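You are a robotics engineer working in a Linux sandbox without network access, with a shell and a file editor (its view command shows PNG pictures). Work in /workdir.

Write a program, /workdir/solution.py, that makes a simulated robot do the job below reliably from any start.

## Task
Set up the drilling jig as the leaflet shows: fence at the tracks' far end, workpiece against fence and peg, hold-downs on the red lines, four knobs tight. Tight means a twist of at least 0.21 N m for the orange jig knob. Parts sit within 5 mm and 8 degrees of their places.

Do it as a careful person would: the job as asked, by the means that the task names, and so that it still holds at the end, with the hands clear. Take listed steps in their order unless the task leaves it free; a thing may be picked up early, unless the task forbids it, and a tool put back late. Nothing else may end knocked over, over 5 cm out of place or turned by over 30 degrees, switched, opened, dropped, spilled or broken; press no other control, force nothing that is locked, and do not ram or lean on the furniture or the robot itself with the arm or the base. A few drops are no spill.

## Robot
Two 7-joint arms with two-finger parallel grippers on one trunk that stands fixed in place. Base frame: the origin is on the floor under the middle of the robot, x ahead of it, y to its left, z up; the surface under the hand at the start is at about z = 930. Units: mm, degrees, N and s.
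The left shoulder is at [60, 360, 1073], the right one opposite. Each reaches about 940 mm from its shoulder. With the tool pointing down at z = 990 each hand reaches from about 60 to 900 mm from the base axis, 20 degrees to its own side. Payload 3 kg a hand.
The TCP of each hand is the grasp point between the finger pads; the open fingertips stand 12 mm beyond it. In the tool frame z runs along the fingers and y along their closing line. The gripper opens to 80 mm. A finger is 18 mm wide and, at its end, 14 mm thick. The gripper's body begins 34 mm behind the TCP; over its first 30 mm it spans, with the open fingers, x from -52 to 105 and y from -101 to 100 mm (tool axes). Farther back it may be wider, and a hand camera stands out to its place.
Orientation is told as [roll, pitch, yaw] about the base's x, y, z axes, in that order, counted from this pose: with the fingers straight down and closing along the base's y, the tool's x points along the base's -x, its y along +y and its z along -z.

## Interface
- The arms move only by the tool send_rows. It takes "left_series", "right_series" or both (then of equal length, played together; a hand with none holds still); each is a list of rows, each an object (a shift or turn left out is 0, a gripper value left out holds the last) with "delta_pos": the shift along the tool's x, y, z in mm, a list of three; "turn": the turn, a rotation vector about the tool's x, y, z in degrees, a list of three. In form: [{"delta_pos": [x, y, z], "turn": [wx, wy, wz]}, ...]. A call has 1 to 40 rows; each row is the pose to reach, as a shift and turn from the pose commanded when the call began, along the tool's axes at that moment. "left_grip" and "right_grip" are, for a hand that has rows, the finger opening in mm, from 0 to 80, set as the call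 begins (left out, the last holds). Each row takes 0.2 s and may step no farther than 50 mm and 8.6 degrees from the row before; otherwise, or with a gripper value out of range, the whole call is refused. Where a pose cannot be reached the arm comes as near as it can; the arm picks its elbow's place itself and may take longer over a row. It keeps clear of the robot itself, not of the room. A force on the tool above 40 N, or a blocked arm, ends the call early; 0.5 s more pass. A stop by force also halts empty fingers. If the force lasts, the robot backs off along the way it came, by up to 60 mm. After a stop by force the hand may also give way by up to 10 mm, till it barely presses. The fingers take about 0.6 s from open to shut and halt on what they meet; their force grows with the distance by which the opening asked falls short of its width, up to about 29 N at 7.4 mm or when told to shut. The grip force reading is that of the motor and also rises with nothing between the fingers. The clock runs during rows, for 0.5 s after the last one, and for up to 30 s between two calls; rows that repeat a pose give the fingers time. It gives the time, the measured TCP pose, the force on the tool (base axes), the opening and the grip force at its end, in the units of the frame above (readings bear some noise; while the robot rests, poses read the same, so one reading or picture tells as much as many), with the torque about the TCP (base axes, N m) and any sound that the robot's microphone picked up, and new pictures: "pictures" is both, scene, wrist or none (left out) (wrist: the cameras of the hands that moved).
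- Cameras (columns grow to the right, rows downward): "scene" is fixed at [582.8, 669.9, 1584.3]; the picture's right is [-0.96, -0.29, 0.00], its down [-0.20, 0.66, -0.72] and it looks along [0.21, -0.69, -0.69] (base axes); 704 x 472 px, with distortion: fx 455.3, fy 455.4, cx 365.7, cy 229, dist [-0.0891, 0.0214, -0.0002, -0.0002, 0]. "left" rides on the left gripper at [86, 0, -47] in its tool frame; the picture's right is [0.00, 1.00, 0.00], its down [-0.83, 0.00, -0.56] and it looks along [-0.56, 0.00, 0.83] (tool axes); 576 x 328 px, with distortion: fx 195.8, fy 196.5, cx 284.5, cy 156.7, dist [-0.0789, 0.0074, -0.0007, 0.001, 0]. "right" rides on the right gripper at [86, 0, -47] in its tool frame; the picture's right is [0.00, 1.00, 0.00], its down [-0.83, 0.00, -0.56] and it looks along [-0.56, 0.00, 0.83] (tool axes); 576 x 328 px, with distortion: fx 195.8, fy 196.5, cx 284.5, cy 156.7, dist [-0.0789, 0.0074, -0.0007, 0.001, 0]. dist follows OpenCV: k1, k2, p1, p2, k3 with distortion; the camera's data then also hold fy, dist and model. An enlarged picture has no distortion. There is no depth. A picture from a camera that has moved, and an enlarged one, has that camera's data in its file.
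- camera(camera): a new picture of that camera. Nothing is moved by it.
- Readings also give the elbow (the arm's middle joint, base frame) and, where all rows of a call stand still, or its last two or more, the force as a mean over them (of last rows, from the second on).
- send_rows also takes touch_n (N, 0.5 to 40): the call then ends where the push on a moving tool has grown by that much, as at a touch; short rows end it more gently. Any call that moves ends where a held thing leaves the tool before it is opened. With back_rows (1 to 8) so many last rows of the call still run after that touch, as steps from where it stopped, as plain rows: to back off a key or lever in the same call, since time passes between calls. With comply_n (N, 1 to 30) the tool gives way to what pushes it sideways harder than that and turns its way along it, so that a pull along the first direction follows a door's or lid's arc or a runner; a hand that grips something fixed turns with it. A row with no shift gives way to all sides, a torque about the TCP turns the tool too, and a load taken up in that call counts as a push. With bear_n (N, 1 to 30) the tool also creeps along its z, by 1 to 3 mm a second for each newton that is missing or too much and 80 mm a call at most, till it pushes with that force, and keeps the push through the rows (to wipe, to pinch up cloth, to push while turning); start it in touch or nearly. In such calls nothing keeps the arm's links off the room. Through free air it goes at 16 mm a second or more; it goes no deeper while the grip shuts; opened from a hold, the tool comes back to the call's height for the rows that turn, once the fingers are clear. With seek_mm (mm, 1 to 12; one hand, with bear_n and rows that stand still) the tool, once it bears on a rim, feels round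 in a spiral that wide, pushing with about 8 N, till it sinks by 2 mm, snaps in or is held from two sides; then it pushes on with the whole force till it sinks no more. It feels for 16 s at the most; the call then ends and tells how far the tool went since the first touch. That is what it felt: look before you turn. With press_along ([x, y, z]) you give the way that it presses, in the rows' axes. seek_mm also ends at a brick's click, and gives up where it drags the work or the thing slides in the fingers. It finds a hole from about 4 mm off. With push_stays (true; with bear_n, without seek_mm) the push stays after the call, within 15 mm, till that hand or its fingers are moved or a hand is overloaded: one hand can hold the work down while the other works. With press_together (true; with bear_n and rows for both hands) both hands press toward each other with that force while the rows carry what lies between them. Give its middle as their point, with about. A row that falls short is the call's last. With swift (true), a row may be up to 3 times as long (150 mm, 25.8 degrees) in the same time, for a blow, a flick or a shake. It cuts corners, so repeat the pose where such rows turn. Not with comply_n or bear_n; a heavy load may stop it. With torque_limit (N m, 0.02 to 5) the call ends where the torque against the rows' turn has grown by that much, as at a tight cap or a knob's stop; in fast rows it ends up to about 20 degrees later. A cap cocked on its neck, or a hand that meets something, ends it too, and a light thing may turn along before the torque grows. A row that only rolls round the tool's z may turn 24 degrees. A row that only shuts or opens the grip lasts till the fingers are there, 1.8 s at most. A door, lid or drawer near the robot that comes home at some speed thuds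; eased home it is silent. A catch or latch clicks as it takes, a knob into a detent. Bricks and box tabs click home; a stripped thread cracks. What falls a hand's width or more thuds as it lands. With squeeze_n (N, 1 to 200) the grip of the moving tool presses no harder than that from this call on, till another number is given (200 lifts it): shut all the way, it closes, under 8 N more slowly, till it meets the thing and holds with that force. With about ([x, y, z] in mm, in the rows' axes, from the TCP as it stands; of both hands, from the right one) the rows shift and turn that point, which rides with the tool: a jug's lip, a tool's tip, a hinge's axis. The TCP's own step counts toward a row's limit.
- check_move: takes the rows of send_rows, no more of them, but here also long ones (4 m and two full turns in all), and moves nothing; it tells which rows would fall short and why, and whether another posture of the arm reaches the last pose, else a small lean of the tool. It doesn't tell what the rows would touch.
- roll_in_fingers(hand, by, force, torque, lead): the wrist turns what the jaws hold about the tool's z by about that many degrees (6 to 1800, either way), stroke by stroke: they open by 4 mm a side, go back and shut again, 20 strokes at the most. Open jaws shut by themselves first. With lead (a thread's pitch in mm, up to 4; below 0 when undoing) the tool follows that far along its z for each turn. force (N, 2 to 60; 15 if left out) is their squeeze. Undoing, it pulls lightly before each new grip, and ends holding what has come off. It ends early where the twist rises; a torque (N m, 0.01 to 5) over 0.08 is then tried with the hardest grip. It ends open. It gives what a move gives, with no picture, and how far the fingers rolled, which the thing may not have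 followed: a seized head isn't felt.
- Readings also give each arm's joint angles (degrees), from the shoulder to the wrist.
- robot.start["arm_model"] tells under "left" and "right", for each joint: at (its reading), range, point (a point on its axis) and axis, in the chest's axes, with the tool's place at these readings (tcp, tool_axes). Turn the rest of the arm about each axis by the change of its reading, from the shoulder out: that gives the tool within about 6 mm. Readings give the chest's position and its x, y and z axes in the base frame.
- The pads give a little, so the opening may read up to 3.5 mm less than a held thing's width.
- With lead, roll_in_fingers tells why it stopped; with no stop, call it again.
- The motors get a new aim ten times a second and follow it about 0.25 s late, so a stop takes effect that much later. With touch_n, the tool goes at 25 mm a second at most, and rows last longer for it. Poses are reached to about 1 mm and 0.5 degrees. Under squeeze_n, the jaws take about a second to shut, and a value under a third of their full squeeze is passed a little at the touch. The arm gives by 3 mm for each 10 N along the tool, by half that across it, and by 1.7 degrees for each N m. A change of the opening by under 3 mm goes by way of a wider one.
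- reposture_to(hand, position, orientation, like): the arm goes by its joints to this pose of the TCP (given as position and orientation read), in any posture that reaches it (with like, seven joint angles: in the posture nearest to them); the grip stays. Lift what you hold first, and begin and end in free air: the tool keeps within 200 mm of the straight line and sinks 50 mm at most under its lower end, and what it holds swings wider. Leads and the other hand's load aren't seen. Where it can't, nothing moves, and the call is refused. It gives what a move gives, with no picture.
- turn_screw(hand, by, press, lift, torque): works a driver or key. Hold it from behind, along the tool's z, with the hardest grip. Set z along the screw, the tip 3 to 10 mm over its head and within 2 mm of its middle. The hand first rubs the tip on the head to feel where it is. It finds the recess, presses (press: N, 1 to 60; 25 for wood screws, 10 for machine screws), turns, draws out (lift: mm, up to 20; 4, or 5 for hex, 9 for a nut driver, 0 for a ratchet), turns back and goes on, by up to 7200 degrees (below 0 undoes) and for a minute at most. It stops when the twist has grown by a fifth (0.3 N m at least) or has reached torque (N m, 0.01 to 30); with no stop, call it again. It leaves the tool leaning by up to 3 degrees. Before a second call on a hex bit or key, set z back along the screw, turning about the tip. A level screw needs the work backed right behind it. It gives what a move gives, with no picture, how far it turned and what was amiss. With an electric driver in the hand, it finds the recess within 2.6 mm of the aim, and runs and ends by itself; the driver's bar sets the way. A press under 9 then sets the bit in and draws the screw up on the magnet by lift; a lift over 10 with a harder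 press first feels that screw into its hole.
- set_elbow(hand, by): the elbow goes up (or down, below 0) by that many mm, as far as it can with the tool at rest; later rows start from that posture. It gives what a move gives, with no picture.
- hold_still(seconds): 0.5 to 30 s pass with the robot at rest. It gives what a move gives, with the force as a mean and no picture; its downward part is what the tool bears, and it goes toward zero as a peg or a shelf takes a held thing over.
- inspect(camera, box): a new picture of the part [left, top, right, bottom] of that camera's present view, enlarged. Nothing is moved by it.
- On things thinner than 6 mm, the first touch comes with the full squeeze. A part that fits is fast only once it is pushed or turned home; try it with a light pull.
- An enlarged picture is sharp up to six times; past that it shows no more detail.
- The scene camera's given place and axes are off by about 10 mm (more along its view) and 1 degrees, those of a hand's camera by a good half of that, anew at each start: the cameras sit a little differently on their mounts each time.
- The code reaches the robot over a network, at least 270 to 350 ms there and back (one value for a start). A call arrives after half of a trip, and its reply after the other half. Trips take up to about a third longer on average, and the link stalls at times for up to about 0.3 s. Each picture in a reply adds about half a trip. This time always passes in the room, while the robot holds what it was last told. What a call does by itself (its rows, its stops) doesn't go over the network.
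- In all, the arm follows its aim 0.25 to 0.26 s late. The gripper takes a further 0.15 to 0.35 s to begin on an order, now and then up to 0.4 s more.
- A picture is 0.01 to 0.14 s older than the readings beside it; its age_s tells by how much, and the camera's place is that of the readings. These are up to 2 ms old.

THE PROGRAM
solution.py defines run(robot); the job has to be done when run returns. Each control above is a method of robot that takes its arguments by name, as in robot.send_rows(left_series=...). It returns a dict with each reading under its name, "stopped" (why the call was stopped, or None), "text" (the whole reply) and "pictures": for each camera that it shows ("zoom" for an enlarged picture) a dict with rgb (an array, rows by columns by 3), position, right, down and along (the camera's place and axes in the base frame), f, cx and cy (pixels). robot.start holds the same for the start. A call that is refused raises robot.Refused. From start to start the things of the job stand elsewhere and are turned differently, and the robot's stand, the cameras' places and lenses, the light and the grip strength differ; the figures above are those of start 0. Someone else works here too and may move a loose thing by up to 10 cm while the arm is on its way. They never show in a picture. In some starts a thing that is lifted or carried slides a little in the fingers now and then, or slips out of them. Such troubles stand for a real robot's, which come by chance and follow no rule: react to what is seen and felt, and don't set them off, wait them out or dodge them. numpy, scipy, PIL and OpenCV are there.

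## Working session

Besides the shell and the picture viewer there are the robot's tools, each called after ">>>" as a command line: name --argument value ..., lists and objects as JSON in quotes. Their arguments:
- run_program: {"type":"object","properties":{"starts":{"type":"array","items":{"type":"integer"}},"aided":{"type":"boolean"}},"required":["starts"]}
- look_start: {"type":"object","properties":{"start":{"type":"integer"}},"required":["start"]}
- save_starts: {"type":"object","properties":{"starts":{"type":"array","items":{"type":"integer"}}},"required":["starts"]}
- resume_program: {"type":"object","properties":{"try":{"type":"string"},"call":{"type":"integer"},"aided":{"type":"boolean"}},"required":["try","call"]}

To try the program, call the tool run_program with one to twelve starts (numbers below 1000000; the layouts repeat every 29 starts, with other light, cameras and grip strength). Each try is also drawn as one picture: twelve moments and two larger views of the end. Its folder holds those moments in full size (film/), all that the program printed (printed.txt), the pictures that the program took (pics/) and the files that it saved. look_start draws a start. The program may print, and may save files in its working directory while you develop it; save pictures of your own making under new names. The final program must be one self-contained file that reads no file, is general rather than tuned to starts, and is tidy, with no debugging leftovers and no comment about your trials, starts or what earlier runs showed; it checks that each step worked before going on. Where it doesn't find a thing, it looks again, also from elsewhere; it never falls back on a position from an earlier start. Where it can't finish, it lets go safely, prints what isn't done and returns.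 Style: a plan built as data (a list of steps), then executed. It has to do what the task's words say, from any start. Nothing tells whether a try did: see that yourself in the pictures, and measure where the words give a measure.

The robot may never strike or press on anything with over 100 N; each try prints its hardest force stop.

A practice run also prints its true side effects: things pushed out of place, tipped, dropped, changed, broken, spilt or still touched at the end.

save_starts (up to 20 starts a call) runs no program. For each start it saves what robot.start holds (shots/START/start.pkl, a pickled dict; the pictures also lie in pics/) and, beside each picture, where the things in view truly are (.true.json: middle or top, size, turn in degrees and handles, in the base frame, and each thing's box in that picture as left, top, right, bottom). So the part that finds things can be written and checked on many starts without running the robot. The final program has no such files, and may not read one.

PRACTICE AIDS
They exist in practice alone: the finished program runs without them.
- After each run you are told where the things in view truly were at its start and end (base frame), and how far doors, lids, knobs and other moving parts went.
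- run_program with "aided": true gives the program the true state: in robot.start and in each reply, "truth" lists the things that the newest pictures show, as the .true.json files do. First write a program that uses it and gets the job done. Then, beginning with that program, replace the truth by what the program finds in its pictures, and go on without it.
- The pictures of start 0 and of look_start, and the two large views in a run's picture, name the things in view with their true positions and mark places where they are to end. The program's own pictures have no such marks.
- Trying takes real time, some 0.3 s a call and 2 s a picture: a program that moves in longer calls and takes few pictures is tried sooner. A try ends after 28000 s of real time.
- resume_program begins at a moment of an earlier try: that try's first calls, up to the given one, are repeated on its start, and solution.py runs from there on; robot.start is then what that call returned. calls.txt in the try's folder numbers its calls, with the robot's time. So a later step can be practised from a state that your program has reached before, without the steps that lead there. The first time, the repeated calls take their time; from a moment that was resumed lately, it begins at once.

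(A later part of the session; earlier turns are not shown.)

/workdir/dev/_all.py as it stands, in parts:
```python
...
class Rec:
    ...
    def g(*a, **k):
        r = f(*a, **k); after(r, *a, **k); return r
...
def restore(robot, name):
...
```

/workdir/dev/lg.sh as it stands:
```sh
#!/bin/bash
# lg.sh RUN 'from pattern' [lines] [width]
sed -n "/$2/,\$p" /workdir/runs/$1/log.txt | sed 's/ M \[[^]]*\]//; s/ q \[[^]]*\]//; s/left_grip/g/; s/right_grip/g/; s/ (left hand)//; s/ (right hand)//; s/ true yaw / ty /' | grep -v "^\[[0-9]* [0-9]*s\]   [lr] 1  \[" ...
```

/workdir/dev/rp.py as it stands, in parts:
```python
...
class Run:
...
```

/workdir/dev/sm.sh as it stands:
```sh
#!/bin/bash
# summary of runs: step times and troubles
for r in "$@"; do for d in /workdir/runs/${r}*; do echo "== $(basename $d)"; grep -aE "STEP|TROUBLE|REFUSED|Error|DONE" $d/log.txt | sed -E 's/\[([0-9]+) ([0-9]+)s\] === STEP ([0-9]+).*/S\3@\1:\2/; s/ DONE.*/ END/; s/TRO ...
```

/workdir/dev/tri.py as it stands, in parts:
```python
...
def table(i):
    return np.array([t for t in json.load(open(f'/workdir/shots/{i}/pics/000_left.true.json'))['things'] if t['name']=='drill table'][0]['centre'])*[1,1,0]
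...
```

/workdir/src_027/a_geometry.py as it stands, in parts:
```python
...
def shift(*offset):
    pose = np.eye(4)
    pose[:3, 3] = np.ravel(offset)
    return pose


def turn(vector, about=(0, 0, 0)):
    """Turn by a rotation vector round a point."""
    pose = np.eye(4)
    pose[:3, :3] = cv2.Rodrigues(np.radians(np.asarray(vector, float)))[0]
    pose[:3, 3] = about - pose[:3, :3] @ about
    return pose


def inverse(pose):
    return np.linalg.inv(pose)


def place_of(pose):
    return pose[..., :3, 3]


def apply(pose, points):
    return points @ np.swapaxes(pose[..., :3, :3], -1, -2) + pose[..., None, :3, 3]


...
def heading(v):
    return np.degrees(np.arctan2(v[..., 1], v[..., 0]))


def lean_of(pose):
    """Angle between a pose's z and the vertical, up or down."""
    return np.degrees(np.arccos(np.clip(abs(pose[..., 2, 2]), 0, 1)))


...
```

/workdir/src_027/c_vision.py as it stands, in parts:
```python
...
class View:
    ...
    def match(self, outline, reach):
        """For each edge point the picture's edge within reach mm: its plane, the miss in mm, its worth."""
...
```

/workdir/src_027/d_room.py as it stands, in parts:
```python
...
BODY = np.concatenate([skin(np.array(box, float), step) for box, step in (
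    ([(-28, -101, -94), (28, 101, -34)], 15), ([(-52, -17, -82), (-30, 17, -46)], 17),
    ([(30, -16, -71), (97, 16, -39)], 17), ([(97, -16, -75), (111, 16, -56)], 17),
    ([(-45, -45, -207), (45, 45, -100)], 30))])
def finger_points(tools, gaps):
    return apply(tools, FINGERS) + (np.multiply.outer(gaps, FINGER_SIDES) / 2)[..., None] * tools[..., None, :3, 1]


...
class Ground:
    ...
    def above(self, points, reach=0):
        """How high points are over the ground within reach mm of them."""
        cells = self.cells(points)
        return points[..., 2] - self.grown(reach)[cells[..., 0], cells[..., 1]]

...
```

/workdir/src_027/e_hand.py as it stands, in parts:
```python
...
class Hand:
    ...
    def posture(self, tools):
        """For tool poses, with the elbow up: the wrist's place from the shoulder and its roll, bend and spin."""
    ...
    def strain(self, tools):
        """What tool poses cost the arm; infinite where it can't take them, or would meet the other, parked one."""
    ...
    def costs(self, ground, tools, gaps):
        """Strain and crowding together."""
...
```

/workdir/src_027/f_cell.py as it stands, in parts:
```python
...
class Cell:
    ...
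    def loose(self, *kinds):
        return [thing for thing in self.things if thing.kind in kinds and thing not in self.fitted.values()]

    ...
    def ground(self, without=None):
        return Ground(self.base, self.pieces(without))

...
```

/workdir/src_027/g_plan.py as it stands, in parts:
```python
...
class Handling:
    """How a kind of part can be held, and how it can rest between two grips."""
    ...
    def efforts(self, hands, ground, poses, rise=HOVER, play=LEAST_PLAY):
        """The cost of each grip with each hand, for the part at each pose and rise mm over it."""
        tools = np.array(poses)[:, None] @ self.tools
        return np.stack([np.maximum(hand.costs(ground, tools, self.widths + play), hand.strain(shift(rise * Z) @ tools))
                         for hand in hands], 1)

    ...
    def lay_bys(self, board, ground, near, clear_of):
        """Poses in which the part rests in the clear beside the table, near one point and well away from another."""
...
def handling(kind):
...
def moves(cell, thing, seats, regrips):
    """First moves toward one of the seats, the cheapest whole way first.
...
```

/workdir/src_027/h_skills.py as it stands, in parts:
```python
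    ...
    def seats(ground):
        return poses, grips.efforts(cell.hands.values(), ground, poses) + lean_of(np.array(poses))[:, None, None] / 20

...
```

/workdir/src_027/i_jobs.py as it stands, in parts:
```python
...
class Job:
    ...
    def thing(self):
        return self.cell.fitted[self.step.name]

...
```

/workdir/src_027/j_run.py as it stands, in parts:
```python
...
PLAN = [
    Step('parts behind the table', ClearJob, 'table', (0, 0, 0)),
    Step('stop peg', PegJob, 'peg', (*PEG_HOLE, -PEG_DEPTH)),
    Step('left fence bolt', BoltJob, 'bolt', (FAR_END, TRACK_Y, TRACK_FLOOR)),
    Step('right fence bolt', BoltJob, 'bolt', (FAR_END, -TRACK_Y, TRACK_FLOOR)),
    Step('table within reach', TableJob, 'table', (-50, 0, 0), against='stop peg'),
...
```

>>> run_program --starts '[129,124,119,147,150,154,168,170,171,151,161,167]' --aided true

```text
start 129: the program ran to its end; ended at 2209 s after 1141 calls; force stops 0; side effects: none; picture: runs/027_start129/film.png
truly, at the start (base frame, mm): stop peg middle [887.0, 373.0, 964.0], turned 103.0 degrees; walnut jig fence middle [757.0, 230.0, 958.0], turned 1.0 degrees; cherry workpiece middle [655.0, -169.0, 952.0], turned 0.0 degrees; hold-down arm middle [810.0, -151.0, 958.0], turned 156.0 degrees; hold-down arm middle [831.0, -313.0, 949.0], turned -163.0 degrees; track bolt middle [744.0, 292.0, 967.0], turned 100.0 degrees; track bolt middle [844.0, 395.0, 967.0], turned -37.0 degrees; track bolt middle [874.0, 300.0, 967.0], turned -66.0 degrees; track bolt middle [529.0, 416.0, 955.0], turned -135.0 degrees; orange jig knob middle [588.0, -245.0, 953.0], turned -117.0 degrees; orange jig knob middle [620.0, -403.0, 941.0], turned -149.0 degrees; orange jig knob middle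 [680.0, -285.0, 953.0], turned 128.0 degrees; orange jig knob middle [739.0, -385.0, 941.0], turned 147.0 degrees; drill table middle [710.0, 40.0, 960.0], turned -90.0 degrees; jig parts board middle [740.0, 40.0, 946.0], turned -90.0 degrees
truly, at the end (base frame, mm): stop peg middle [758.0, 113.0, 980.0], turned 16.0 degrees; walnut jig fence middle [796.0, 38.0, 994.0], turned -91.0 degrees; cherry workpiece middle [743.0, 40.0, 988.0], turned 89.0 degrees; hold-down arm middle [732.0, 130.0, 994.0], turned 92.0 degrees; hold-down arm middle [731.0, -51.0, 994.0], turned -90.0 degrees; track bolt middle [731.0, -61.0, 993.0], turned 88.0 degrees; track bolt middle [795.0, -61.0, 993.0], turned -91.0 degrees; track bolt middle [731.0, 139.0, 993.0], turned -93.0 degrees; track bolt middle [796.0, 139.0, 993.0], turned -93.0 degrees; orange jig knob middle [731.0, -61.0, 1021.0], turned 129.0 degrees; orange jig knob middle [731.0, 139.0, 1021.0], turned -18.0 degrees; orange jig knob middle [796.0, 139.0, 1021.0], turned 32.0 degrees; orange jig knob middle [795.0, -61.0, 1021.0], turned -73.0 degrees; spare bar lamp middle [528.0, 767.0, 941.0], turned -172.0 degrees; long cardboard box middle [740.0, -680.0, 1030.0], turned -178.0 degrees
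truly, parts that move: end chest top drawer slides from 0 (shut) to 420 (open) mm: 0 at the start, 0 to 0 on the way, 0 at the end; end chest second drawer slides from 0 (shut) to 420 (open) mm: 0 at the start, 0 to 0 on the way, 0 at the end
right clamp bolt: the bolt is no longer where it lay
right clamp bolt: the bolt is no longer where it lay
[(17, 1136)] 2368

start 124: the program ran to its end; ended at 2129 s after 1073 calls; force stops 0; side effects: none; picture: runs/027_start124/film.png
truly, at the start (base frame, mm): stop peg middle [793.0, 434.0, 952.0], turned 167.0 degrees; walnut jig fence middle [725.0, 271.0, 958.0], turned 1.0 degrees; cherry workpiece middle [655.0, -169.0, 952.0], turned 0.0 degrees; hold-down arm middle [765.0, -184.0, 955.0], turned 109.0 degrees; hold-down arm middle [850.0, -201.0, 958.0], turned -90.0 degrees; track bolt middle [715.0, 395.0, 967.0], turned 85.0 degrees; track bolt middle [792.0, 376.0, 967.0], turned -76.0 degrees; track bolt middle [861.0, 78.0, 967.0], turned -108.0 degrees; track bolt middle [672.0, 433.0, 955.0], turned 22.0 degrees; orange jig knob middle [508.0, -251.0, 941.0], turned 175.0 degrees; orange jig knob middle [623.0, -353.0, 941.0], turned 82.0 degrees; orange jig knob middle [667.0, -235.0, 953.0], turned -44.0 degrees; orange jig knob middle [736.0, -376.0, 941.0], turned 36.0 degrees; drill table middle [710.0, 40.0, 960.0], turned -90.0 degrees; jig parts board middle [740.0, 40.0, 946.0], turned -90.0 degrees
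truly, at the end (base frame, mm): stop peg middle [759.0, 113.0, 980.0], turned 135.0 degrees; walnut jig fence middle [796.0, 38.0, 994.0], turned 89.0 degrees; cherry workpiece middle [743.0, 40.0, 988.0], turned 89.0 degrees; hold-down arm middle [731.0, -52.0, 994.0], turned -90.0 degrees; hold-down arm middle [731.0, 129.0, 994.0], turned 88.0 degrees; track bolt middle [795.0, -61.0, 993.0], turned 87.0 degrees; track bolt middle [796.0, 139.0, 993.0], turned -93.0 degrees; track bolt middle [730.0, 139.0, 993.0], turned 87.0 degrees; track bolt middle [731.0, -61.0, 993.0], turned -93.0 degrees; orange jig knob middle [730.0, 139.0, 1021.0], turned 68.0 degrees; orange jig knob middle [731.0, -61.0, 1021.0], turned -35.0 degrees; orange jig knob middle [795.0, -61.0, 1021.0], turned 106.0 degrees; orange jig knob middle [796.0, 139.0, 1021.0], turned -103.0 degrees; spare bar lamp middle [528.0, 767.0, 941.0], turned -172.0 degrees; long cardboard box middle [740.0, -680.0, 1030.0], turned -178.0 degrees
[(17, 1068)] 2475

start 119: the program ran to its end; ended at 2172 s after 1090 calls; force stops 0; side effects: none; picture: runs/027_start119/film.png
truly, at the start (base frame, mm): stop peg middle [810.0, 436.0, 964.0], turned 169.0 degrees; walnut jig fence middle [715.0, 297.0, 958.0], turned 0.0 degrees; cherry workpiece middle [655.0, -119.0, 952.0], turned 0.0 degrees; hold-down arm middle [610.0, -332.0, 937.0], turned -124.0 degrees; hold-down arm middle [835.0, -267.0, 949.0], turned 142.0 degrees; track bolt middle [672.0, 346.0, 967.0], turned 78.0 degrees; track bolt middle [779.0, 493.0, 955.0], turned -111.0 degrees; track bolt middle [730.0, 512.0, 955.0], turned -46.0 degrees; track bolt middle [579.0, 398.0, 967.0], turned -52.0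 degrees; orange jig knob middle [534.0, -200.0, 945.0], turned -70.0 degrees; orange jig knob middle [537.0, -311.0, 941.0], turned 17.0 degrees; orange jig knob middle [690.0, -195.0, 953.0], turned 180.0 degrees; orange jig knob middle [703.0, -332.0, 941.0], turned -57.0 degrees; drill table middle [710.0, 90.0, 960.0], turned -90.0 degrees; jig parts board middle [740.0, 90.0, 946.0], turned -90.0 degrees
truly, at the end (base frame, mm): stop peg middle [759.0, 163.0, 980.0], turned 135.0 degrees; walnut jig fence middle [795.0, 88.0, 994.0], turned -90.0 degrees; cherry workpiece middle [742.0, 90.0, 988.0], turned -90.0 degrees; hold-down arm middle [730.0, -1.0, 994.0], turned -91.0 degrees; hold-down arm middle [730.0, 180.0, 994.0], turned 91.0 degrees; track bolt middle [730.0, 189.0, 993.0], turned 87.0 degrees; track bolt middle [796.0, 189.0, 993.0], turned -92.0 degrees; track bolt middle [795.0, -11.0, 993.0], turned -91.0 degrees; track bolt middle [729.0, -11.0, 993.0], turned -93.0 degrees; orange jig knob middle [796.0, 189.0, 1021.0], turned -97.0 degrees; orange jig knob middle [730.0, 189.0, 1021.0], turned -129.0 degrees; orange jig knob middle [729.0, -11.0, 1021.0], turned 25.0 degrees; orange jig knob middle [795.0, -11.0, 1021.0], turned 116.0 degrees; long cardboard box middle [740.0, -630.0, 1030.0], turned -178.0 degrees
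left fence knob: the knob has been moved
left fence knob: the knob is no longer where it lay
[(17, 1086)] 2238

start 147: the program ran to its end; ended at 1772 s after 893 calls; force stops 0; side effects: none; picture: runs/027_start147/film.png
truly, at the start (base frame, mm): stop peg middle [850.0, 257.0, 964.0], turned -126.0 degrees; walnut jig fence middle [760.0, 157.0, 958.0], turned 179.0 degrees; cherry workpiece middle [655.0, -269.0, 952.0], turned 0.0 degrees; hold-down arm middle [534.0, -337.0, 943.0], turned 166.0 degrees; hold-down arm middle [840.0, -376.0, 949.0], turned 92.0 degrees; track bolt middle [842.0, 218.0, 967.0], turned 16.0 degrees; track bolt middle [556.0, 330.0, 955.0], turned 60.0 degrees; track bolt middle [519.0, 91.0, 955.0], turned -96.0 degrees; track bolt middle [761.0, 307.0, 967.0], turned -146.0 degrees; orange jig knob middle [615.0, -345.0, 953.0], turned -180.0 degrees; orange jig knob middle [550.0, -452.0, 941.0], turned -124.0 degrees; orange jig knob middle [754.0, -385.0, 953.0], turned -144.0 degrees; orange jig knob middle [683.0, -505.0, 941.0], turned -80.0 degrees; drill table middle [710.0, -60.0, 960.0], turned -90.0 degrees
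truly, at the end (base frame, mm): stop peg middle [758.0, 13.0, 980.0], turned -164.0 degrees; walnut jig fence middle [795.0, -62.0, 994.0], turned -90.0 degrees; cherry workpiece middle [742.0, -60.0, 988.0], turned 90.0 degrees; hold-down arm middle [729.0, 30.0, 994.0], turned 90.0 degrees; hold-down arm middle [729.0, -152.0, 994.0], turned -91.0 degrees; track bolt middle [729.0, -161.0, 993.0], turned -93.0 degrees; track bolt middle [729.0, 39.0, 993.0], turned 87.0 degrees; track bolt middle [796.0, 39.0, 993.0], turned -93.0 degrees; track bolt middle [794.0, -161.0, 993.0], turned 87.0 degrees; orange jig knob middle [796.0, 39.0, 1021.0], turned -64.0 degrees; orange jig knob middle [729.0, 39.0, 1021.0], turned 96.0 degrees; orange jig knob middle [794.0, -161.0, 1021.0], turned 95.0 degrees; orange jig knob middle [729.0, -161.0, 1021.0], turned 110.0 degrees; spare bar lamp middle [527.0, 667.0, 941.0], turned -172.0 degrees
left fence knob: the knob slipped out of the fingers
workpiece: there is no room to push the work
[(17, 888)] 1944

start 150: the program ran to its end; ended at 3603 s after 1618 calls; force stops 0; side effects: none; picture: runs/027_start150/film.png
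truly, at the start (base frame, mm): stop peg middle [808.0, 250.0, 964.0], turned 147.0 degrees; walnut jig fence middle [765.0, 197.0, 958.0], turned 0.0 degrees; cherry workpiece middle [705.0, -219.0, 952.0], turned 0.0 degrees; hold-down arm middle [775.0, -437.0, 937.0], turned -64.0 degrees; hold-down arm middle [593.0, -206.0, 943.0], turned 117.0 degrees; track bolt middle [732.0, 409.0, 955.0], turned 170.0 degrees; track bolt middle [598.0, 121.0, 955.0], turned -17.0 degrees; track bolt middle [579.0, 226.0, 955.0], turned 10.0 degrees; track bolt middle [572.0, 298.0, 955.0], turned 10.0 degrees; orange jig knob middle [649.0, -298.0, 953.0], turned -6.0 degrees; orange jig knob middle [563.0, -294.0, 941.0], turned 154.0 degrees; orange jig knob middle [713.0, -281.0, 953.0], turned -174.0 degrees; orange jig knob middle [790.0, -336.0, 953.0], turned -123.0 degrees; drill table middle [760.0, -10.0, 960.0], turned -90.0 degrees
truly, at the end (base frame, mm): stop peg middle [809.0, 61.0, 980.0], turned -163.0 degrees; walnut jig fence middle [845.0, -13.0, 994.0], turned -90.0 degrees; cherry workpiece middle [792.0, -12.0, 988.0], turned 90.0 degrees; hold-down arm middle [779.0, -104.0, 994.0], turned -91.0 degrees; hold-down arm middle [783.0, 77.0, 994.0], turned 90.0 degrees; track bolt middle [844.0, -113.0, 993.0], turned 87.0 degrees; track bolt middle [846.0, 86.0, 993.0], turned -92.0 degrees; track bolt middle [782.0, 87.0, 992.0], turned -89.0 degrees; track bolt middle [780.0, -113.0, 993.0], turned -93.0 degrees; orange jig knob middle [780.0, -113.0, 1021.0], turned -108.0 degrees; orange jig knob middle [693.0, -12.0, 989.0], turned -150.0 degrees; orange jig knob middle [846.0, 86.0, 1021.0], turned 101.0 degrees; orange jig knob middle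 [844.0, -113.0, 1021.0], turned 25.0 degrees; drill table middle [760.0, -13.0, 960.0], turned -91.0 degrees; jig parts board middle [790.0, -10.0, 946.0], turned -90.0 degrees; spare bar lamp middle [577.0, 717.0, 941.0], turned -172.0 degrees
left clamp knob: the knob does not come to lie as needed
left clamp knob: the knob does not come to lie as needed
left clamp knob: the knob does not come to lie as needed
left clamp knob: the knob does not come to lie as needed
left clamp knob: the knob does not come to lie as needed
end_rows(**self.rows(poses[first:first + 40]), **options)
  File "solution.py", line 2150, in call
    if s.clock > LIMIT: raise RuntimeError('dev time limit')
                        ^^^^^^^^^^^^^^^^^^^^^^^^^^^^^^^^^^^^
RuntimeError: dev time limit

[(16, 794)] 3296

start 154: the program ran to its end; ended at 2138 s after 1098 calls; force stops 0; side effects: none; picture: runs/027_start154/film.png
truly, at the start (base frame, mm): stop peg middle [764.0, 258.0, 964.0], turned -129.0 degrees; walnut jig fence middle [735.0, 190.0, 958.0], turned 5.0 degrees; cherry workpiece middle [655.0, -219.0, 952.0], turned 0.0 degrees; hold-down arm middle [790.0, -251.0, 958.0], turned -90.0 degrees; hold-down arm middle [732.0, -419.0, 937.0], turned -16.0 degrees; track bolt middle [771.0, 383.0, 955.0], turned 23.0 degrees; track bolt middle [580.0, 289.0, 967.0], turned 103.0 degrees; track bolt middle [822.0, 358.0, 967.0], turned -98.0 degrees; track bolt middle [876.0, 285.0, 967.0], turned 167.0 degrees; orange jig knob middle [615.0, -329.0, 953.0], turned -28.0 degrees; orange jig knob middle [611.0, -459.0, 941.0], turned 14.0 degrees; orange jig knob middle [744.0, -310.0, 953.0], turned -5.0 degrees; orange jig knob middle [670.0, -436.0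, 941.0], turned -158.0 degrees; drill table middle [710.0, -10.0, 960.0], turned -90.0 degrees; jig parts board middle [740.0, -10.0, 946.0], turned -90.0 degrees
truly, at the end (base frame, mm): stop peg middle [758.0, 63.0, 980.0], turned -135.0 degrees; walnut jig fence middle [795.0, -11.0, 994.0], turned -91.0 degrees; cherry workpiece middle [742.0, -10.0, 988.0], turned 89.0 degrees; hold-down arm middle [731.0, 80.0, 994.0], turned 90.0 degrees; hold-down arm middle [728.0, -101.0, 994.0], turned -91.0 degrees; track bolt middle [794.0, -111.0, 993.0], turned -93.0 degrees; track bolt middle [730.0, 89.0, 993.0], turned 87.0 degrees; track bolt middle [795.0, 89.0, 993.0], turned -93.0 degrees; track bolt middle [728.0, -111.0, 993.0], turned 87.0 degrees; orange jig knob middle [794.0, -111.0, 1021.0], turned 129.0 degrees; orange jig knob middle [730.0, 89.0, 1021.0], turned 151.0 degrees; orange jig knob middle [728.0, -111.0, 1021.0], turned -108.0 degrees; orange jig knob middle [795.0, 89.0, 1021.0], turned -173.0 degrees; spare bar lamp middle [528.0, 717.0, 941.0], turned -172.0 degrees
right fence knob: the knob has been moved
left fence knob: the knob is no longer where it lay
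[(17, 1093)] 2281

start 168: the program ran to its end; ended at 2144 s after 1059 calls; force stops 0; side effects: none; picture: runs/027_start168/film.png
truly, at the start (base frame, mm): stop peg middle [773.0, 400.0, 938.0], turned 9.0 degrees; walnut jig fence middle [715.0, 197.0, 958.0], turned 0.0 degrees; cherry workpiece middle [655.0, -219.0, 952.0], turned 0.0 degrees; hold-down arm middle [677.0, -431.0, 937.0], turned -47.0 degrees; hold-down arm middle [823.0, -307.0, 949.0], turned 55.0 degrees; track bolt middle [733.0, 379.0, 955.0], turned -147.0 degrees; track bolt middle [522.0, 96.0, 937.0], turned 9.0 degrees; track bolt middle [883.0, 262.0, 967.0], turned 47.0 degrees; track bolt middle [515.0, 250.0, 937.0], turned 179.0 degrees; orange jig knob middle [578.0, -283.0, 953.0], turned 178.0 degrees; orange jig knob middle [637.0, -324.0, 953.0], turned -115.0 degrees; orange jig knob middle [718.0, -299.0, 953.0], turned 128.0 degrees; orange jig knob middle [714.0, -367.0, 953.0], turned 59.0 degrees; drill table middle [710.0, -10.0, 960.0], turned -90.0 degrees; jig parts board middle [740.0, -10.0, 946.0], turned -90.0 degrees
truly, at the end (base frame, mm): stop peg middle [758.0, 63.0, 980.0], turned -75.0 degrees; walnut jig fence middle [796.0, -11.0, 994.0], turned 90.0 degrees; cherry workpiece middle [742.0, -9.0, 988.0], turned 90.0 degrees; hold-down arm middle [730.0, -101.0, 994.0], turned -91.0 degrees; hold-down arm middle [731.0, 80.0, 994.0], turned 92.0 degrees; track bolt middle [795.0, -111.0, 993.0], turned 88.0 degrees; track bolt middle [796.0, 89.0, 993.0], turned 87.0 degrees; track bolt middle [730.0, 90.0, 993.0], turned -93.0 degrees; track bolt middle [730.0, -110.0, 993.0], turned -93.0 degrees; orange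 jig knob middle [730.0, 90.0, 1021.0], turned -68.0 degrees; orange jig knob middle [730.0, -110.0, 1021.0], turned 132.0 degrees; orange jig knob middle [795.0, -111.0, 1021.0], turned -53.0 degrees; orange jig knob middle [796.0, 89.0, 1021.0], turned 47.0 degrees; spare bar lamp middle [528.0, 717.0, 941.0], turned -172.0 degrees
stop peg: no hand gets at it
[(17, 1055)] 2430

start 170: the program ran to its end; ended at 1859 s after 924 calls; force stops 0; side effects: none; picture: runs/027_start170/film.png
truly, at the start (base frame, mm): stop peg middle [864.0, 379.0, 964.0], turned -9.0 degrees; walnut jig fence middle [715.0, 247.0, 958.0], turned 0.0 degrees; cherry workpiece middle [655.0, -169.0, 952.0], turned 0.0 degrees; hold-down arm middle [590.0, -404.0, 937.0], turned 12.0 degrees; hold-down arm middle [737.0, -317.0, 943.0], turned -72.0 degrees; track bolt middle [836.0, 333.0, 967.0], turned 16.0 degrees; track bolt middle [758.0, 362.0, 967.0], turned -94.0 degrees; track bolt middle [856.0, 11.0, 967.0], turned -180.0 degrees; track bolt middle [741.0, 309.0, 967.0], turned 154.0 degrees; orange jig knob middle [512.0, -269.0, 941.0], turned -68.0 degrees; orange jig knob middle [629.0, -322.0, 953.0], turned -123.0 degrees; orange jig knob middle [690.0, -245.0, 953.0], turned 180.0 degrees; orange jig knob middle [684.0, -410.0, 941.0], turned 100.0 degrees; drill table middle [710.0, 40.0, 960.0], turned -90.0 degrees
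truly, at the end (base frame, mm): stop peg middle [759.0, 113.0, 980.0], turned -75.0 degrees; walnut jig fence middle [796.0, 39.0, 994.0], turned -90.0 degrees; cherry workpiece middle [742.0, 40.0, 988.0], turned 90.0 degrees; hold-down arm middle [730.0, -52.0, 994.0], turned -91.0 degrees; hold-down arm middle [732.0, 129.0, 994.0], turned 90.0 degrees; track bolt middle [731.0, -61.0, 993.0], turned 87.0 degrees; track bolt middle [796.0, 139.0, 993.0], turned -93.0 degrees; track bolt middle [733.0, 139.0, 993.0], turned 87.0 degrees; track bolt middle [795.0, -61.0, 993.0], turned 87.0 degrees; orange jig knob middle [733.0, 139.0, 1021.0], turned -52.0 degrees; orange jig knob middle [796.0, 139.0, 1021.0], turned 144.0 degrees; orange jig knob middle [795.0, -61.0, 1021.0], turned -2.0 degrees; orange jig knob middle [731.0, -61.0, 1021.0], turned -55.0 degrees; spare bar lamp middle [527.0, 767.0, 941.0], turned -172.0 degrees; long cardboard box middle [740.0, -680.0, 1030.0], turned -178.0 degrees
[(17, 919)] 2136

start 171: the program ran to its end; ended at 2086 s after 1048 calls; force stops 0; side effects: none; picture: runs/027_start171/film.png
truly, at the start (base frame, mm): stop peg middle [755.0, 409.0, 964.0], turned -30.0 degrees; walnut jig fence middle [697.0, 258.0, 958.0], turned -176.0 degrees; cherry workpiece middle [655.0, -169.0, 952.0], turned 0.0 degrees; hold-down arm middle [839.0, -235.0, 949.0], turned -29.0 degrees; hold-down arm middle [792.0, -340.0, 943.0], turned -165.0 degrees; track bolt middle [880.0, 327.0, 967.0], turned -59.0 degrees; track bolt middle [838.0, 406.0, 967.0], turned 122.0 degrees; track bolt middle [906.0, 150.0, 967.0], turned -47.0 degrees; track bolt middle [570.0, 317.0, 967.0], turned 75.0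 degrees; orange jig knob middle [542.0, -262.0, 941.0], turned 101.0 degrees; orange jig knob middle [571.0, -368.0, 941.0], turned 11.0 degrees; orange jig knob middle [675.0, -284.0, 953.0], turned -145.0 degrees; orange jig knob middle [651.0, -359.0, 941.0], turned -92.0 degrees; drill table middle [710.0, 40.0, 960.0], turned -90.0 degrees; jig parts board middle [740.0, 40.0, 946.0], turned -90.0 degrees
truly, at the end (base frame, mm): stop peg middle [759.0, 113.0, 980.0], turned -46.0 degrees; walnut jig fence middle [795.0, 39.0, 994.0], turned -91.0 degrees; cherry workpiece middle [742.0, 40.0, 988.0], turned 89.0 degrees; hold-down arm middle [730.0, 130.0, 994.0], turned 89.0 degrees; hold-down arm middle [729.0, -52.0, 994.0], turned -91.0 degrees; track bolt middle [729.0, 139.0, 993.0], turned 87.0 degrees; track bolt middle [795.0, -61.0, 993.0], turned 87.0 degrees; track bolt middle [729.0, -61.0, 993.0], turned 87.0 degrees; track bolt middle [796.0, 139.0, 993.0], turned 87.0 degrees; orange jig knob middle [729.0, -61.0, 1021.0], turned 54.0 degrees; orange jig knob middle [796.0, 139.0, 1021.0], turned -22.0 degrees; orange jig knob middle [795.0, -61.0, 1021.0], turned -14.0 degrees; orange jig knob middle [729.0, 139.0, 1021.0], turned 37.0 degrees; spare bar lamp middle [527.0, 767.0, 941.0], turned -172.0 degrees; long cardboard box middle [740.0, -680.0, 1030.0], turned -178.0 degrees
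right hold-down: the hold does not go down into its place
[(17, 1044)] 2327

start 151: the program ran to its end; ended at 1771 s after 859 calls; force stops 0; side effects: none; picture: runs/027_start151/film.png
truly, at the start (base frame, mm): stop peg middle [858.0, 392.0, 964.0], turned -125.0 degrees; walnut jig fence middle [715.0, 247.0, 958.0], turned 0.0 degrees; cherry workpiece middle [655.0, -169.0, 952.0], turned 0.0 degrees; hold-down arm middle [530.0, -74.0, 937.0], turned 91.0 degrees; hold-down arm middle [856.0, -287.0, 949.0], turned 72.0 degrees; track bolt middle [703.0, 465.0, 938.0], turned -6.0 degrees; track bolt middle [658.0, 436.0, 955.0], turned 8.0 degrees; track bolt middle [904.0, 233.0, 967.0], turned 53.0 degrees; track bolt middle [909.0, 187.0, 967.0], turned 39.0 degrees; orange jig knob middle [628.0, -228.0, 953.0], turned -2.0 degrees; orange jig knob middle [592.0, -306.0, 953.0], turned 48.0 degrees; orange jig knob middle [765.0, -252.0, 953.0], turned 1.0 degrees; orange jig knob middle [776.0, -322.0, 953.0], turned 158.0 degrees; drill table middle [710.0, 40.0, 960.0], turned -90.0 degrees; jig parts board middle [740.0, 40.0, 946.0], turned -90.0 degrees
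truly, at the end (base frame, mm): stop peg middle [758.0, 113.0, 980.0], turned 172.0 degrees; walnut jig fence middle [794.0, 40.0, 994.0], turned 90.0 degrees; cherry workpiece middle [741.0, 40.0, 988.0], turned 90.0 degrees; hold-down arm middle [730.0, 130.0, 994.0], turned 92.0 degrees; hold-down arm middle [730.0, -51.0, 994.0], turned -90.0 degrees; track bolt middle [729.0, -60.0, 993.0], turned -93.0 degrees; track bolt middle [795.0, 139.0, 993.0], turned -93.0 degrees; track bolt middle [795.0, -61.0, 993.0], turned -93.0 degrees; track bolt middle [730.0, 139.0, 993.0], turned -92.0 degrees; orange jig knob middle [729.0, -60.0, 1021.0], turned -171.0 degrees; orange jig knob middle [730.0, 139.0, 1021.0], turned 176.0 degrees; orange jig knob middle [795.0, -61.0, 1021.0], turned 176.0 degrees; orange jig knob middle [795.0, 139.0, 1021.0], turned 23.0 degrees; end chest top drawer middle [514.0, -580.0, 785.0], slid to 0.0 (shut 0.0, open 420.0); spare bar lamp middle [528.0, 767.0, 941.0], turned -172.0 degrees; long cardboard box middle [740.0, -680.0, 1030.0], turned -178.0 degrees
truly, parts that move: end chest top drawer slides from 0 (shut) to 420 (open) mm: 0 at the start, 0 to 0 on the way, 0 at the end
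[(17, 854)] 2037

start 161: the program ran to its end; ended at 3462 s after 1589 calls; force stops 0; side effects: none; picture: runs/027_start161/film.png
truly, at the start (base frame, mm): stop peg middle [866.0, 428.0, 964.0], turned -23.0 degrees; walnut jig fence middle [765.0, 297.0, 958.0], turned 0.0 degrees; cherry workpiece middle [705.0, -119.0, 952.0], turned 0.0 degrees; hold-down arm middle [727.0, -335.0, 937.0], turned 150.0 degrees; hold-down arm middle [843.0, -160.0, 949.0], turned -1.0 degrees; track bolt middle [666.0, 511.0, 938.0], turned 3.0 degrees; track bolt middle [613.0, 101.0, 967.0], turned 43.0 degrees; track bolt middle [937.0, 358.0, 967.0], turned 145.0 degrees; track bolt middle [576.0, 429.0, 955.0], turned 57.0 degrees; orange jig knob middle [613.0, -233.0, 953.0], turned 109.0 degrees; orange jig knob middle [665.0, -260.0, 953.0], turned 180.0 degrees; orange jig knob middle [803.0, -237.0, 953.0], turned 125.0 degrees; orange jig knob middle [740.0, -260.0, 953.0], turned 180.0 degrees; drill table middle [760.0, 90.0, 960.0], turned -90.0 degrees; jig parts board middle [790.0, 90.0, 946.0], turned -90.0 degrees
truly, at the end (base frame, mm): stop peg middle [808.0, 163.0, 980.0], turned -135.0 degrees; walnut jig fence middle [845.0, 88.0, 994.0], turned -91.0 degrees; cherry workpiece middle [791.0, 90.0, 988.0], turned -91.0 degrees; hold-down arm middle [781.0, 180.0, 994.0], turned 89.0 degrees; hold-down arm middle [780.0, -1.0, 994.0], turned -95.0 degrees; track bolt middle [780.0, -11.0, 993.0], turned -93.0 degrees; track bolt middle [846.0, 188.0, 993.0], turned -93.0 degrees; track bolt middle [780.0, 189.0, 993.0], turned -93.0 degrees; track bolt middle [844.0, -11.0, 993.0], turned 87.0 degrees; orange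 jig knob middle [780.0, 189.0, 1021.0], turned 132.0 degrees; orange jig knob middle [846.0, 188.0, 1021.0], turned 106.0 degrees; orange jig knob middle [844.0, -11.0, 1021.0], turned -66.0 degrees; orange jig knob middle [780.0, -11.0, 1021.0], turned -32.0 degrees; end chest top drawer middle [564.0, -530.0, 785.0], slid to 0.0 (shut 0.0, open 420.0)
truly, parts that move: end chest top drawer slides from 0 (shut) to 420 (open) mm: 0 at the start, 0 to 0 on the way, 0 at the end
right clamp bolt: the bolt does not enter the track
right clamp bolt: the bolt is no longer where it lay
right clamp bolt: the bolt is no longer where it lay
right clamp bolt: the bolt is no longer where it lay
right hold-down: no hand gets at it
[(17, 1585)] 3128

start 167: the program ran to its end; ended at 2096 s after 1071 calls; force stops 0; side effects: none; picture: runs/027_start167/film.png
truly, at the start (base frame, mm): stop peg middle [945.0, 415.0, 964.0], turned 5.0 degrees; walnut jig fence middle [765.0, 297.0, 958.0], turned 0.0 degrees; cherry workpiece middle [705.0, -119.0, 952.0], turned 0.0 degrees; hold-down arm middle [618.0, -282.0, 944.0], turned 106.0 degrees; hold-down arm middle [916.0, -266.0, 949.0], turned -152.0 degrees; track bolt middle [789.0, 502.0, 955.0], turned -175.0 degrees; track bolt middle [800.0, 365.0, 967.0], turned -39.0 degrees; track bolt middle [583.0, 187.0, 955.0], turned -128.0 degrees; track bolt middle [734.0, 513.0, 955.0], turned -158.0 degrees; orange jig knob middle [665.0, -195.0, 953.0], turned 180.0 degrees; orange jig knob middle [687.0, -268.0, 953.0], turned 53.0 degrees; orange jig knob middle [825.0, -230.0, 953.0], turned 154.0 degrees; orange jig knob middle [715.0, -346.0, 941.0], turned 158.0 degrees; drill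 table middle [760.0, 90.0, 960.0], turned -90.0 degrees; jig parts board middle [790.0, 90.0, 946.0], turned -90.0 degrees
truly, at the end (base frame, mm): stop peg middle [808.0, 163.0, 980.0], turned -75.0 degrees; walnut jig fence middle [844.0, 89.0, 994.0], turned -90.0 degrees; cherry workpiece middle [791.0, 90.0, 988.0], turned 90.0 degrees; hold-down arm middle [780.0, -2.0, 994.0], turned -90.0 degrees; hold-down arm middle [780.0, 180.0, 994.0], turned 90.0 degrees; track bolt middle [779.0, 189.0, 993.0], turned 87.0 degrees; track bolt middle [843.0, -11.0, 993.0], turned -93.0 degrees; track bolt middle [845.0, 189.0, 993.0], turned -93.0 degrees; track bolt middle [780.0, -11.0, 993.0], turned 87.0 degrees; orange jig knob middle [845.0, 189.0, 1021.0], turned 29.0 degrees; orange jig knob middle [843.0, -11.0, 1021.0], turned 144.0 degrees; orange jig knob middle [780.0, -11.0, 1021.0], turned -21.0 degrees; orange jig knob middle [779.0, 189.0, 1021.0], turned 171.0 degrees; end chest top drawer middle [564.0, -530.0, 785.0], slid to 0.0 (shut 0.0, open 420.0)
truly, parts that move: end chest top drawer slides from 0 (shut) to 420 (open) mm: 0 at the start, 0 to 0 on the way, 0 at the end; end chest second drawer slides from 0 (shut) to 420 (open) mm: 0 at the start, 0 to 0 on the way, 0 at the end
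right hold-down: the hold does not go down into its place
[(17, 1067)] 2384
```

```bash
cd /workdir; dev/sm.sh 027 | cut -c1-420 | sed -E 's/S[0-9]+@[0-9]+:[0-9]+ (S[0-9]+@[0-9]+:[0-9]+ )*(S[0-9]+@[0-9]+:[0-9]+ )/\2/g' | head -0; dev/lg.sh 027_start150 'STEP 16 ' 330 170 | grep -av "^\[[0-9]* [0-9]*s\]   [lr] [0-9]" | grep -a "PICK\|relocate\|load knob\|TROUBLE\|lower" | head -34
```

```text
[802 1602s] relocate True knob 0.84 [ 563. -294.  941.] yaw -146.4 tilt 180.0 ERR [ 0.  0. -0.] ty 154.0 tilt 180
[803 1602s] PICK knob right cost 90.3 lean 0>0 final False tcp [0.  0.  5.5]
[813 1625s] load knob slid [-0. -0.  0.  0.  0. -0.] [ 661.1   28.8 1005.8] yaw -30.8 tilt 179.9 ERR [ 0.1 -0.2 -0.2] ty -90.0 tilt 180
[817 1633s] lower left -0.2
[822 1644s] relocate True knob 0.74 [661.7  27.6 989. ] yaw -150.5 tilt 180.0 ERR [-0.3 -0.4 -0. ] ty -90.0 tilt 180
[823 1644s] PICK knob right cost 90.0 lean 0>0 final False tcp [0.  0.  5.5]
[834 1671s] load knob slid [-0.  0. -0. -0.  0. -0.] [ 663.4   27.1 1006. ] yaw -31.1 tilt 179.6 ERR [ 0.4  0.1 -0. ] ty 29.0 tilt 179
[837 1678s] lower left -0.1
[842 1689s] relocate True knob 0.76 [662.5  28.1 989. ] yaw -151.4 tilt 180.0 ERR [-0.5  0.1 -0. ] ty 29.0 tilt 180
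[843 1689s] PICK knob right cost 90.0 lean 0>0 final False tcp [0.  0.  5.5]
[853 1714s] load knob slid [-0.  0. -0. -0.  0. -0.] [ 662.    30.1 1005.9] yaw -30.8 tilt 179.6 ERR [ 0.   0.1 -0.1] ty 149.0 tilt 180
[855 1720s] lower left 0.1
[860 1731s] relocate True knob 0.77 [661.8  29.8 989. ] yaw -150.1 tilt 180.0 ERR [-0.2 -0.2 -0. ] ty 150.0 tilt 180
[861 1731s] PICK knob right cost 90.0 lean 0>0 final False tcp [0.  0.  5.5]
[871 1759s] load knob slid [0. 0. 0. 0. 0. 0.] [ 661.6   27.9 1006.2] yaw -31.0 tilt 179.9 ERR [-0.4 -0.1  0.2] ty -91.0 tilt 180
[873 1764s] lower left -0.2
[878 1777s] relocate True knob 0.75 [662.4  28.2 989. ] yaw -151.1 tilt 180.0 ERR [-0.6  0.2 -0. ] ty -91.0 tilt 180
[879 1777s] PICK knob right cost 90.0 lean 0>0 final False tcp [0.  0.  5.5]
[889 1806s] load knob slid [ 0.  0. -0.  0. -0.  0.] [ 662.4   29.2 1005.7] yaw -31.0 tilt 179.8 ERR [ 0.4  0.2 -0.3] ty 29.0 tilt 180
[892 1812s] lower left -0.7
[897 1826s] relocate True knob 0.75 [662.1  28.9 989. ] yaw -150.5 tilt 180.0 ERR [ 0.1 -0.1 -0. ] ty 30.0 tilt 180
[898 1826s] PICK knob right cost 90.0 lean 0>0 final False tcp [0.  0.  5.5]
[907 1851s] load knob slid [ 0.  0.  0.  0.  0. -0.] [ 663.2   27.2 1005.7] yaw -31.1 tilt 179.7 ERR [ 0.2  0.2 -0.3] ty 149.0 tilt 180
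[911 1859s] lower left -0.2
[912 1861s] TROUBLE the knob does not come to lie as needed
[920 1884s] relocate True knob 0.72 [663.   27.7 990.4] yaw -150.8 tilt 179.6 ERR [ 0.  -0.3  1.4] ty 149.0 tilt 180
[923 1897s] PICK knob left cost 90.0 lean 0>0 final False tcp [0.  0.  5.5]
[934 1916s] load knob slid [-0.  0. -0.  0. -0.  0.] [ 662.9   28.4 1005.1] yaw -31.0 tilt 179.8 ERR [-0.1 -0.6  1.1] ty -92.0 tilt 180
[939 1924s] lower left 1.0
[946 1945s] relocate True knob 0.71 [662.7  27.8 989. ] yaw -152.2 tilt 180.0 ERR [-0.3 -0.2 -0. ] ty -91.0 tilt 180
[949 1959s] PICK knob left cost 90.0 lean 0>0 final False tcp [0.  0.  5.5]
[960 1980s] load knob slid [ 0. -0.  0.  0. -0.  0.] [ 663.6   27.5 1006. ] yaw -30.6 tilt 179.7 ERR [ 0.6 -0.5 -0. ] ty 30.0 tilt 180
[963 1986s] lower left -0.2
[970 2007s] relocate True knob 0.72 [663.   26.8 990.8] yaw -150.6 tilt 179.6 ERR [-0.  -0.2  1.8] ty 30.0 tilt 180
```

```bash
cd /workdir/dev; cat > t33.py <<'E'
import rp,sys
from rp import *
R_=Run.__new__(Run); R_.quiet=True; R_.n=0; R_.truth=[]; rp.R=R_
run,k=sys.argv[1],int(sys.argv[2])
cell,_=restore(R_,f'/workdir/runs/{run}/state{k}.pkl'); step=PLAN[k]; job=step.job(cell,step); thing=cell.loose(step.kind)[0]
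H=handling(step.kind); g=cell.ground(thing); print('goal',job.seats(g)[1].min(), 'table',place_of(cell.table),heading(cell.table[:,0]))
def parts(h,t):
    w,roll,bend,spin=h.posture(t); return f'{h.name[0]} lean {lean_of(t):.0f} h{heading(t[:3,2]):.0f} reach {np.linalg.norm(w):.0f} roll {roll:.0f} bend {bend:.0f} spin {spin:.0f} strain {h.strain(t[None])[0]:.1f}'
for n in range(6):
    m=moves(cell,thing,job.seats,3)[0]
    print(f'{m.cost:.1f}',place_of(m.grip).round(1),m.width,'|',parts(m.hand,m.start@m.grip),'|',parts(m.hand,m.goal@m.grip),'->',place_of(inverse(cell.table)@m.goal).round(),'T',np.degrees(np.arccos(m.goal[2,2])).round())
    thing.pose=m.goal
    if m.final: break
E
python3 t33.py 027_start150 16
```

```text
goal 0.3938038223789952 table [761.12 -11.88 978.  ] -0.3684451465966656
90.2 [0.  0.  5.5] 30.8 | r lean 0 h-20 reach 427 roll -0 bend 42 spin -49 strain 0.5 | r lean 0 h23 reach 642 roll -0 bend 65 spin 42 strain 0.1 -> [-99.  40.  22.] T 180.0
72.1 [-4.9  0.   3.9] 34.7 | r lean 60 h-30 reach 590 roll -74 bend 60 spin 15 strain 12.5 | r lean 30 h120 reach 620 roll 31 bend 70 spin 70 strain 3.0 -> [-90. -51.  16.] T 90.0
35.6 [-4.5  0.  17.9] 34.7 | r lean 50 h-60 reach 619 roll -51 bend 77 spin 13 strain 7.9 | r lean 40 h-30 reach 594 roll -51 bend 49 spin -144 strain 7.4 -> [-68.   0.   0.] T 0.0
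0.7 [-0.   0.  18.5] 30.8 | l lean 0 h23 reach 659 roll 0 bend 68 spin 15 strain 0.1 | l lean 0 h23 reach 701 roll 0 bend 79 spin 50 strain 0.2 -> [ 18. 100.  32.] T 0.0
```

```bash
cd /workdir/dev; cat > t34.py <<'E'
import rp,sys,time
from rp import *
R_=Run.__new__(Run); R_.quiet=True; R_.n=0; R_.truth=[]; rp.R=R_
cell,_=restore(R_,f'/workdir/runs/027_start150/state16.pkl'); step=PLAN[16]; job=step.job(cell,step); thing=cell.loose(step.kind)[0]
H=handling(step.kind); g=cell.ground(thing); p0=thing.pose
m=moves(cell,thing,job.seats,3)[0]; thing.pose=m.goal; m2=moves(cell,thing,job.seats,3)[0]
for d in ((0,0,0),(1,0,0),(-1,0,0),(0,1,0),(0,-1,0),(0,0,-.3),(0,0,.3)):
    t=shift(*d)@m2.start@m2.grip; print(d,m2.hand.costs(g,t[None],m2.width+7), end='; ')
print()
old=Handling.stages
def more(self,table,ground):
    p,c=old(self,table,ground)
    for side in(1,-1):
        q=self.lay_bys(cell.board[1],ground,apply(table,np.array([[-150,side*300,-36]]))[0],place_of(table)); q=q[:len(q)//3]
        p=p+q; c=np.r_[c,np.full(len(q),2)]
    return p,c
Handling.stages=more
thing.pose=p0
def parts(h,t):
    w,roll,bend,spin=h.posture(t); return f'{h.name[0]} lean {lean_of(t):.0f} h{heading(t[:3,2]):.0f} reach {np.linalg.norm(w):.0f} roll {roll:.0f} bend {bend:.0f} spin {spin:.0f} strain {h.strain(t[None])[0]:.1f}'
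for n in range(6):
    t0=time.time(); m=moves(cell,thing,job.seats,3)[0]
    print(f'{time.time()-t0:.0f}s {m.cost:.1f}',place_of(m.grip).round(1),m.width,'|',parts(m.hand,m.start@m.grip),'|',parts(m.hand,m.goal@m.grip),'->',place_of(inverse(cell.table)@m.goal).round(),'T',np.degrees(np.arccos(m.goal[2,2])).round())
    thing.pose=m.goal
    if m.final: break
E
python3 t34.py; cd ..; grep -a "PICK knob" runs/02[457]_*/log.txt | grep -a "final False" | awk '{for(i=1;i<=NF;i++) if($i=="cost") c=$(i+1); for(i=1;i<=NF;i++) if($i=="lean") l=$(i+1); split($1,a,"/"); if (c>40 && a[2]!="027_start150") printf "%s:%s:%s ", substr(a[2],2,2) substr(a[2],10), c, l}'
```

```text
(0, 0, 0) [12.5]; (1, 0, 0) [12.5]; (-1, 0, 0) [12.5]; (0, 1, 0) [12.5]; (0, -1, 0) [12.51]; (0, 0, -0.3) [12.51]; (0, 0, 0.3) [12.5]; 
7s 89.4 [0.  0.  5.5] 30.8 | r lean 0 h-20 reach 427 roll -0 bend 42 spin -49 strain 0.5 | r lean 0 h23 reach 642 roll -0 bend 65 spin 42 strain 0.1 -> [-99.  40.  22.] T 180.0
9s 71.3 [-4.9  0.   3.9] 34.7 | r lean 60 h-30 reach 590 roll -74 bend 60 spin 15 strain 12.5 | r lean 30 h90 reach 510 roll 37 bend 56 spin 72 strain 3.4 -> [-119. -310.  -21.] T 90.0
11s 35.4 [-4.5  0.  17.9] 34.7 | r lean 50 h-90 reach 549 roll -48 bend 76 spin 2 strain 7.7 | r lean 40 h-30 reach 594 roll -51 bend 49 spin -144 strain 7.4 -> [-68.   0.   0.] T 0.0
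1s 0.7 [-0.   0.  18.5] 30.8 | l lean 0 h23 reach 659 roll 0 bend 68 spin 15 strain 0.1 | l lean 0 h23 reach 701 roll 0 bend 79 spin 50 strain 0.2 -> [ 18. 100.  32.] T 0.0
25119:51.9:10>10 25124:92.3:0>0 25124:82.7:50>40 25126:58.6:0>0 27119:52.2:20>20 27124:92.5:0>0 27124:82.4:50>40 27170:92.6:0>0 27170:82.7:50>40 27171:87.5:0>0 27171:77.1:50>40 
```

```bash
cd /workdir; sed -n '/^\[822 /,/^\[843 /p' runs/027_start150/log.txt | cut -c1-260 | grep -a "check\|PICK\|repost\|elbow" | head; python3 - <<'E'
import sys; sys.path.insert(0,'/workdir/dev')
from rp import *
r=Run('027_start150')
for n in range(818,827):
    nm,k,rep=r.calls[n]; print(n,nm,(rep if isinstance(rep,str) else rep['text'][:300]) if nm=='check_move' else '')
E
```

```text
[823 1644s] PICK knob right cost 90.0 lean 0>0 final False tcp [0.  0.  5.5]
[843 1689s] PICK knob right cost 90.0 lean 0>0 final False tcp [0.  0.  5.5]
818 send_rows 
819 check_move every row is in reach
820 send_rows 
821 send_rows 
822 inspect 
823 check_move every row is in reach
824 check_move every row is in reach
825 send_rows 
826 inspect 
```

```bash
cd /workdir/dev; cat > t35.py <<'E'
import rp,sys,time
from rp import *
R_=Run.__new__(Run); R_.quiet=True; R_.n=0; R_.truth=[]; rp.R=R_
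cell,_=restore(R_,f'/workdir/runs/027_start150/state16.pkl'); step=PLAN[16]; job=step.job(cell,step); thing=cell.loose(step.kind)[0]
H=handling(step.kind); g=cell.ground(thing); p0=thing.pose
m=moves(cell,thing,job.seats,3)[0]; thing.pose=m.goal; m2=moves(cell,thing,job.seats,3)[0]
print(thing.middle, heading(thing.pose[:,0]))
for yaw in (-4,-2,-1,-.5,.5,1,2,4):
    t=turn(yaw*Z,thing.middle)@m2.start@m2.grip; print(yaw,m2.hand.costs(g,t[None],m2.width+7),m2.hand.strain(t[None]), end='; ')
print()
for d in ((2,0,0),(3,0,0),(0,2,0),(0,-2,0),(0,-3,0),(0,0,-.6)):
    t=shift(*d)@m2.start@m2.grip; print(d,m2.hand.costs(g,t[None],m2.width+7), end='; ')
t=m2.start@m2.grip; print(); print('fingers',[g.above(finger_points(t[None],np.array([m2.width+7])),s).min().round(1) for s in (0,2,7)],'body',[g.above(apply(t,BODY),s).min().round(1) for s in (0,5,10)],'wrist',g.above(m2.hand.posture(t[None])[0]+m2.hand.shoulder,14))
e=H.efforts(cell.hands.values(),g,[thing.pose])[0]; ok=np.isfinite(e).any(0); L=lean_of(thing.pose@H.tools)
print({int(l):int((ok&(abs(L-l)<1)).sum()) for l in range(0,70,10)})
import re
for l in open('/workdir/runs/027_start150/log.txt'):
    if re.match(r'\[(79[4-9]|80[0-2]) ',l) and ('refit' in l or 'measure' in l): print(l[:150].strip())
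E
python3 t35.py
```

```text
[662.43  28.75 988.95] -30.368445150730835
-4 [12.22] [12.22]; -2 [12.36] [12.36]; -1 [12.43] [12.43]; -0.5 [12.47] [12.47]; 0.5 [12.54] [12.54]; 1 [12.58] [12.58]; 2 [12.66] [12.66]; 4 [12.82] [12.82]; 
(2, 0, 0) [12.51]; (3, 0, 0) [12.51]; (0, 2, 0) [12.49]; (0, -2, 0) [12.52]; (0, -3, 0) [12.52]; (0, 0, -0.6) [12.51]; 
fingers [np.float64(3.1), np.float64(3.1), np.float64(3.1)] body [np.float64(10.7), np.float64(10.7), np.float64(10.7)] wrist [207.64]
{0: 36, 10: 72, 20: 22, 30: 18, 40: 11, 50: 6, 60: 3}
[799 1587s] refit 799 [760.6 -13.  960. ] yaw -0.6 tilt 0.0 ERR [0.6 0.  0. ] true yaw -91.0 tilt 0
[799 1587s] measure True bolt 798 0.78 [781.6  87.2 991.5] yaw -51.2 tilt 0.0 ERR [-0.4  0.2 -0.5] true yaw -89.0 tilt 0 rel [ 19.86 100.39 -10.5 ]
```

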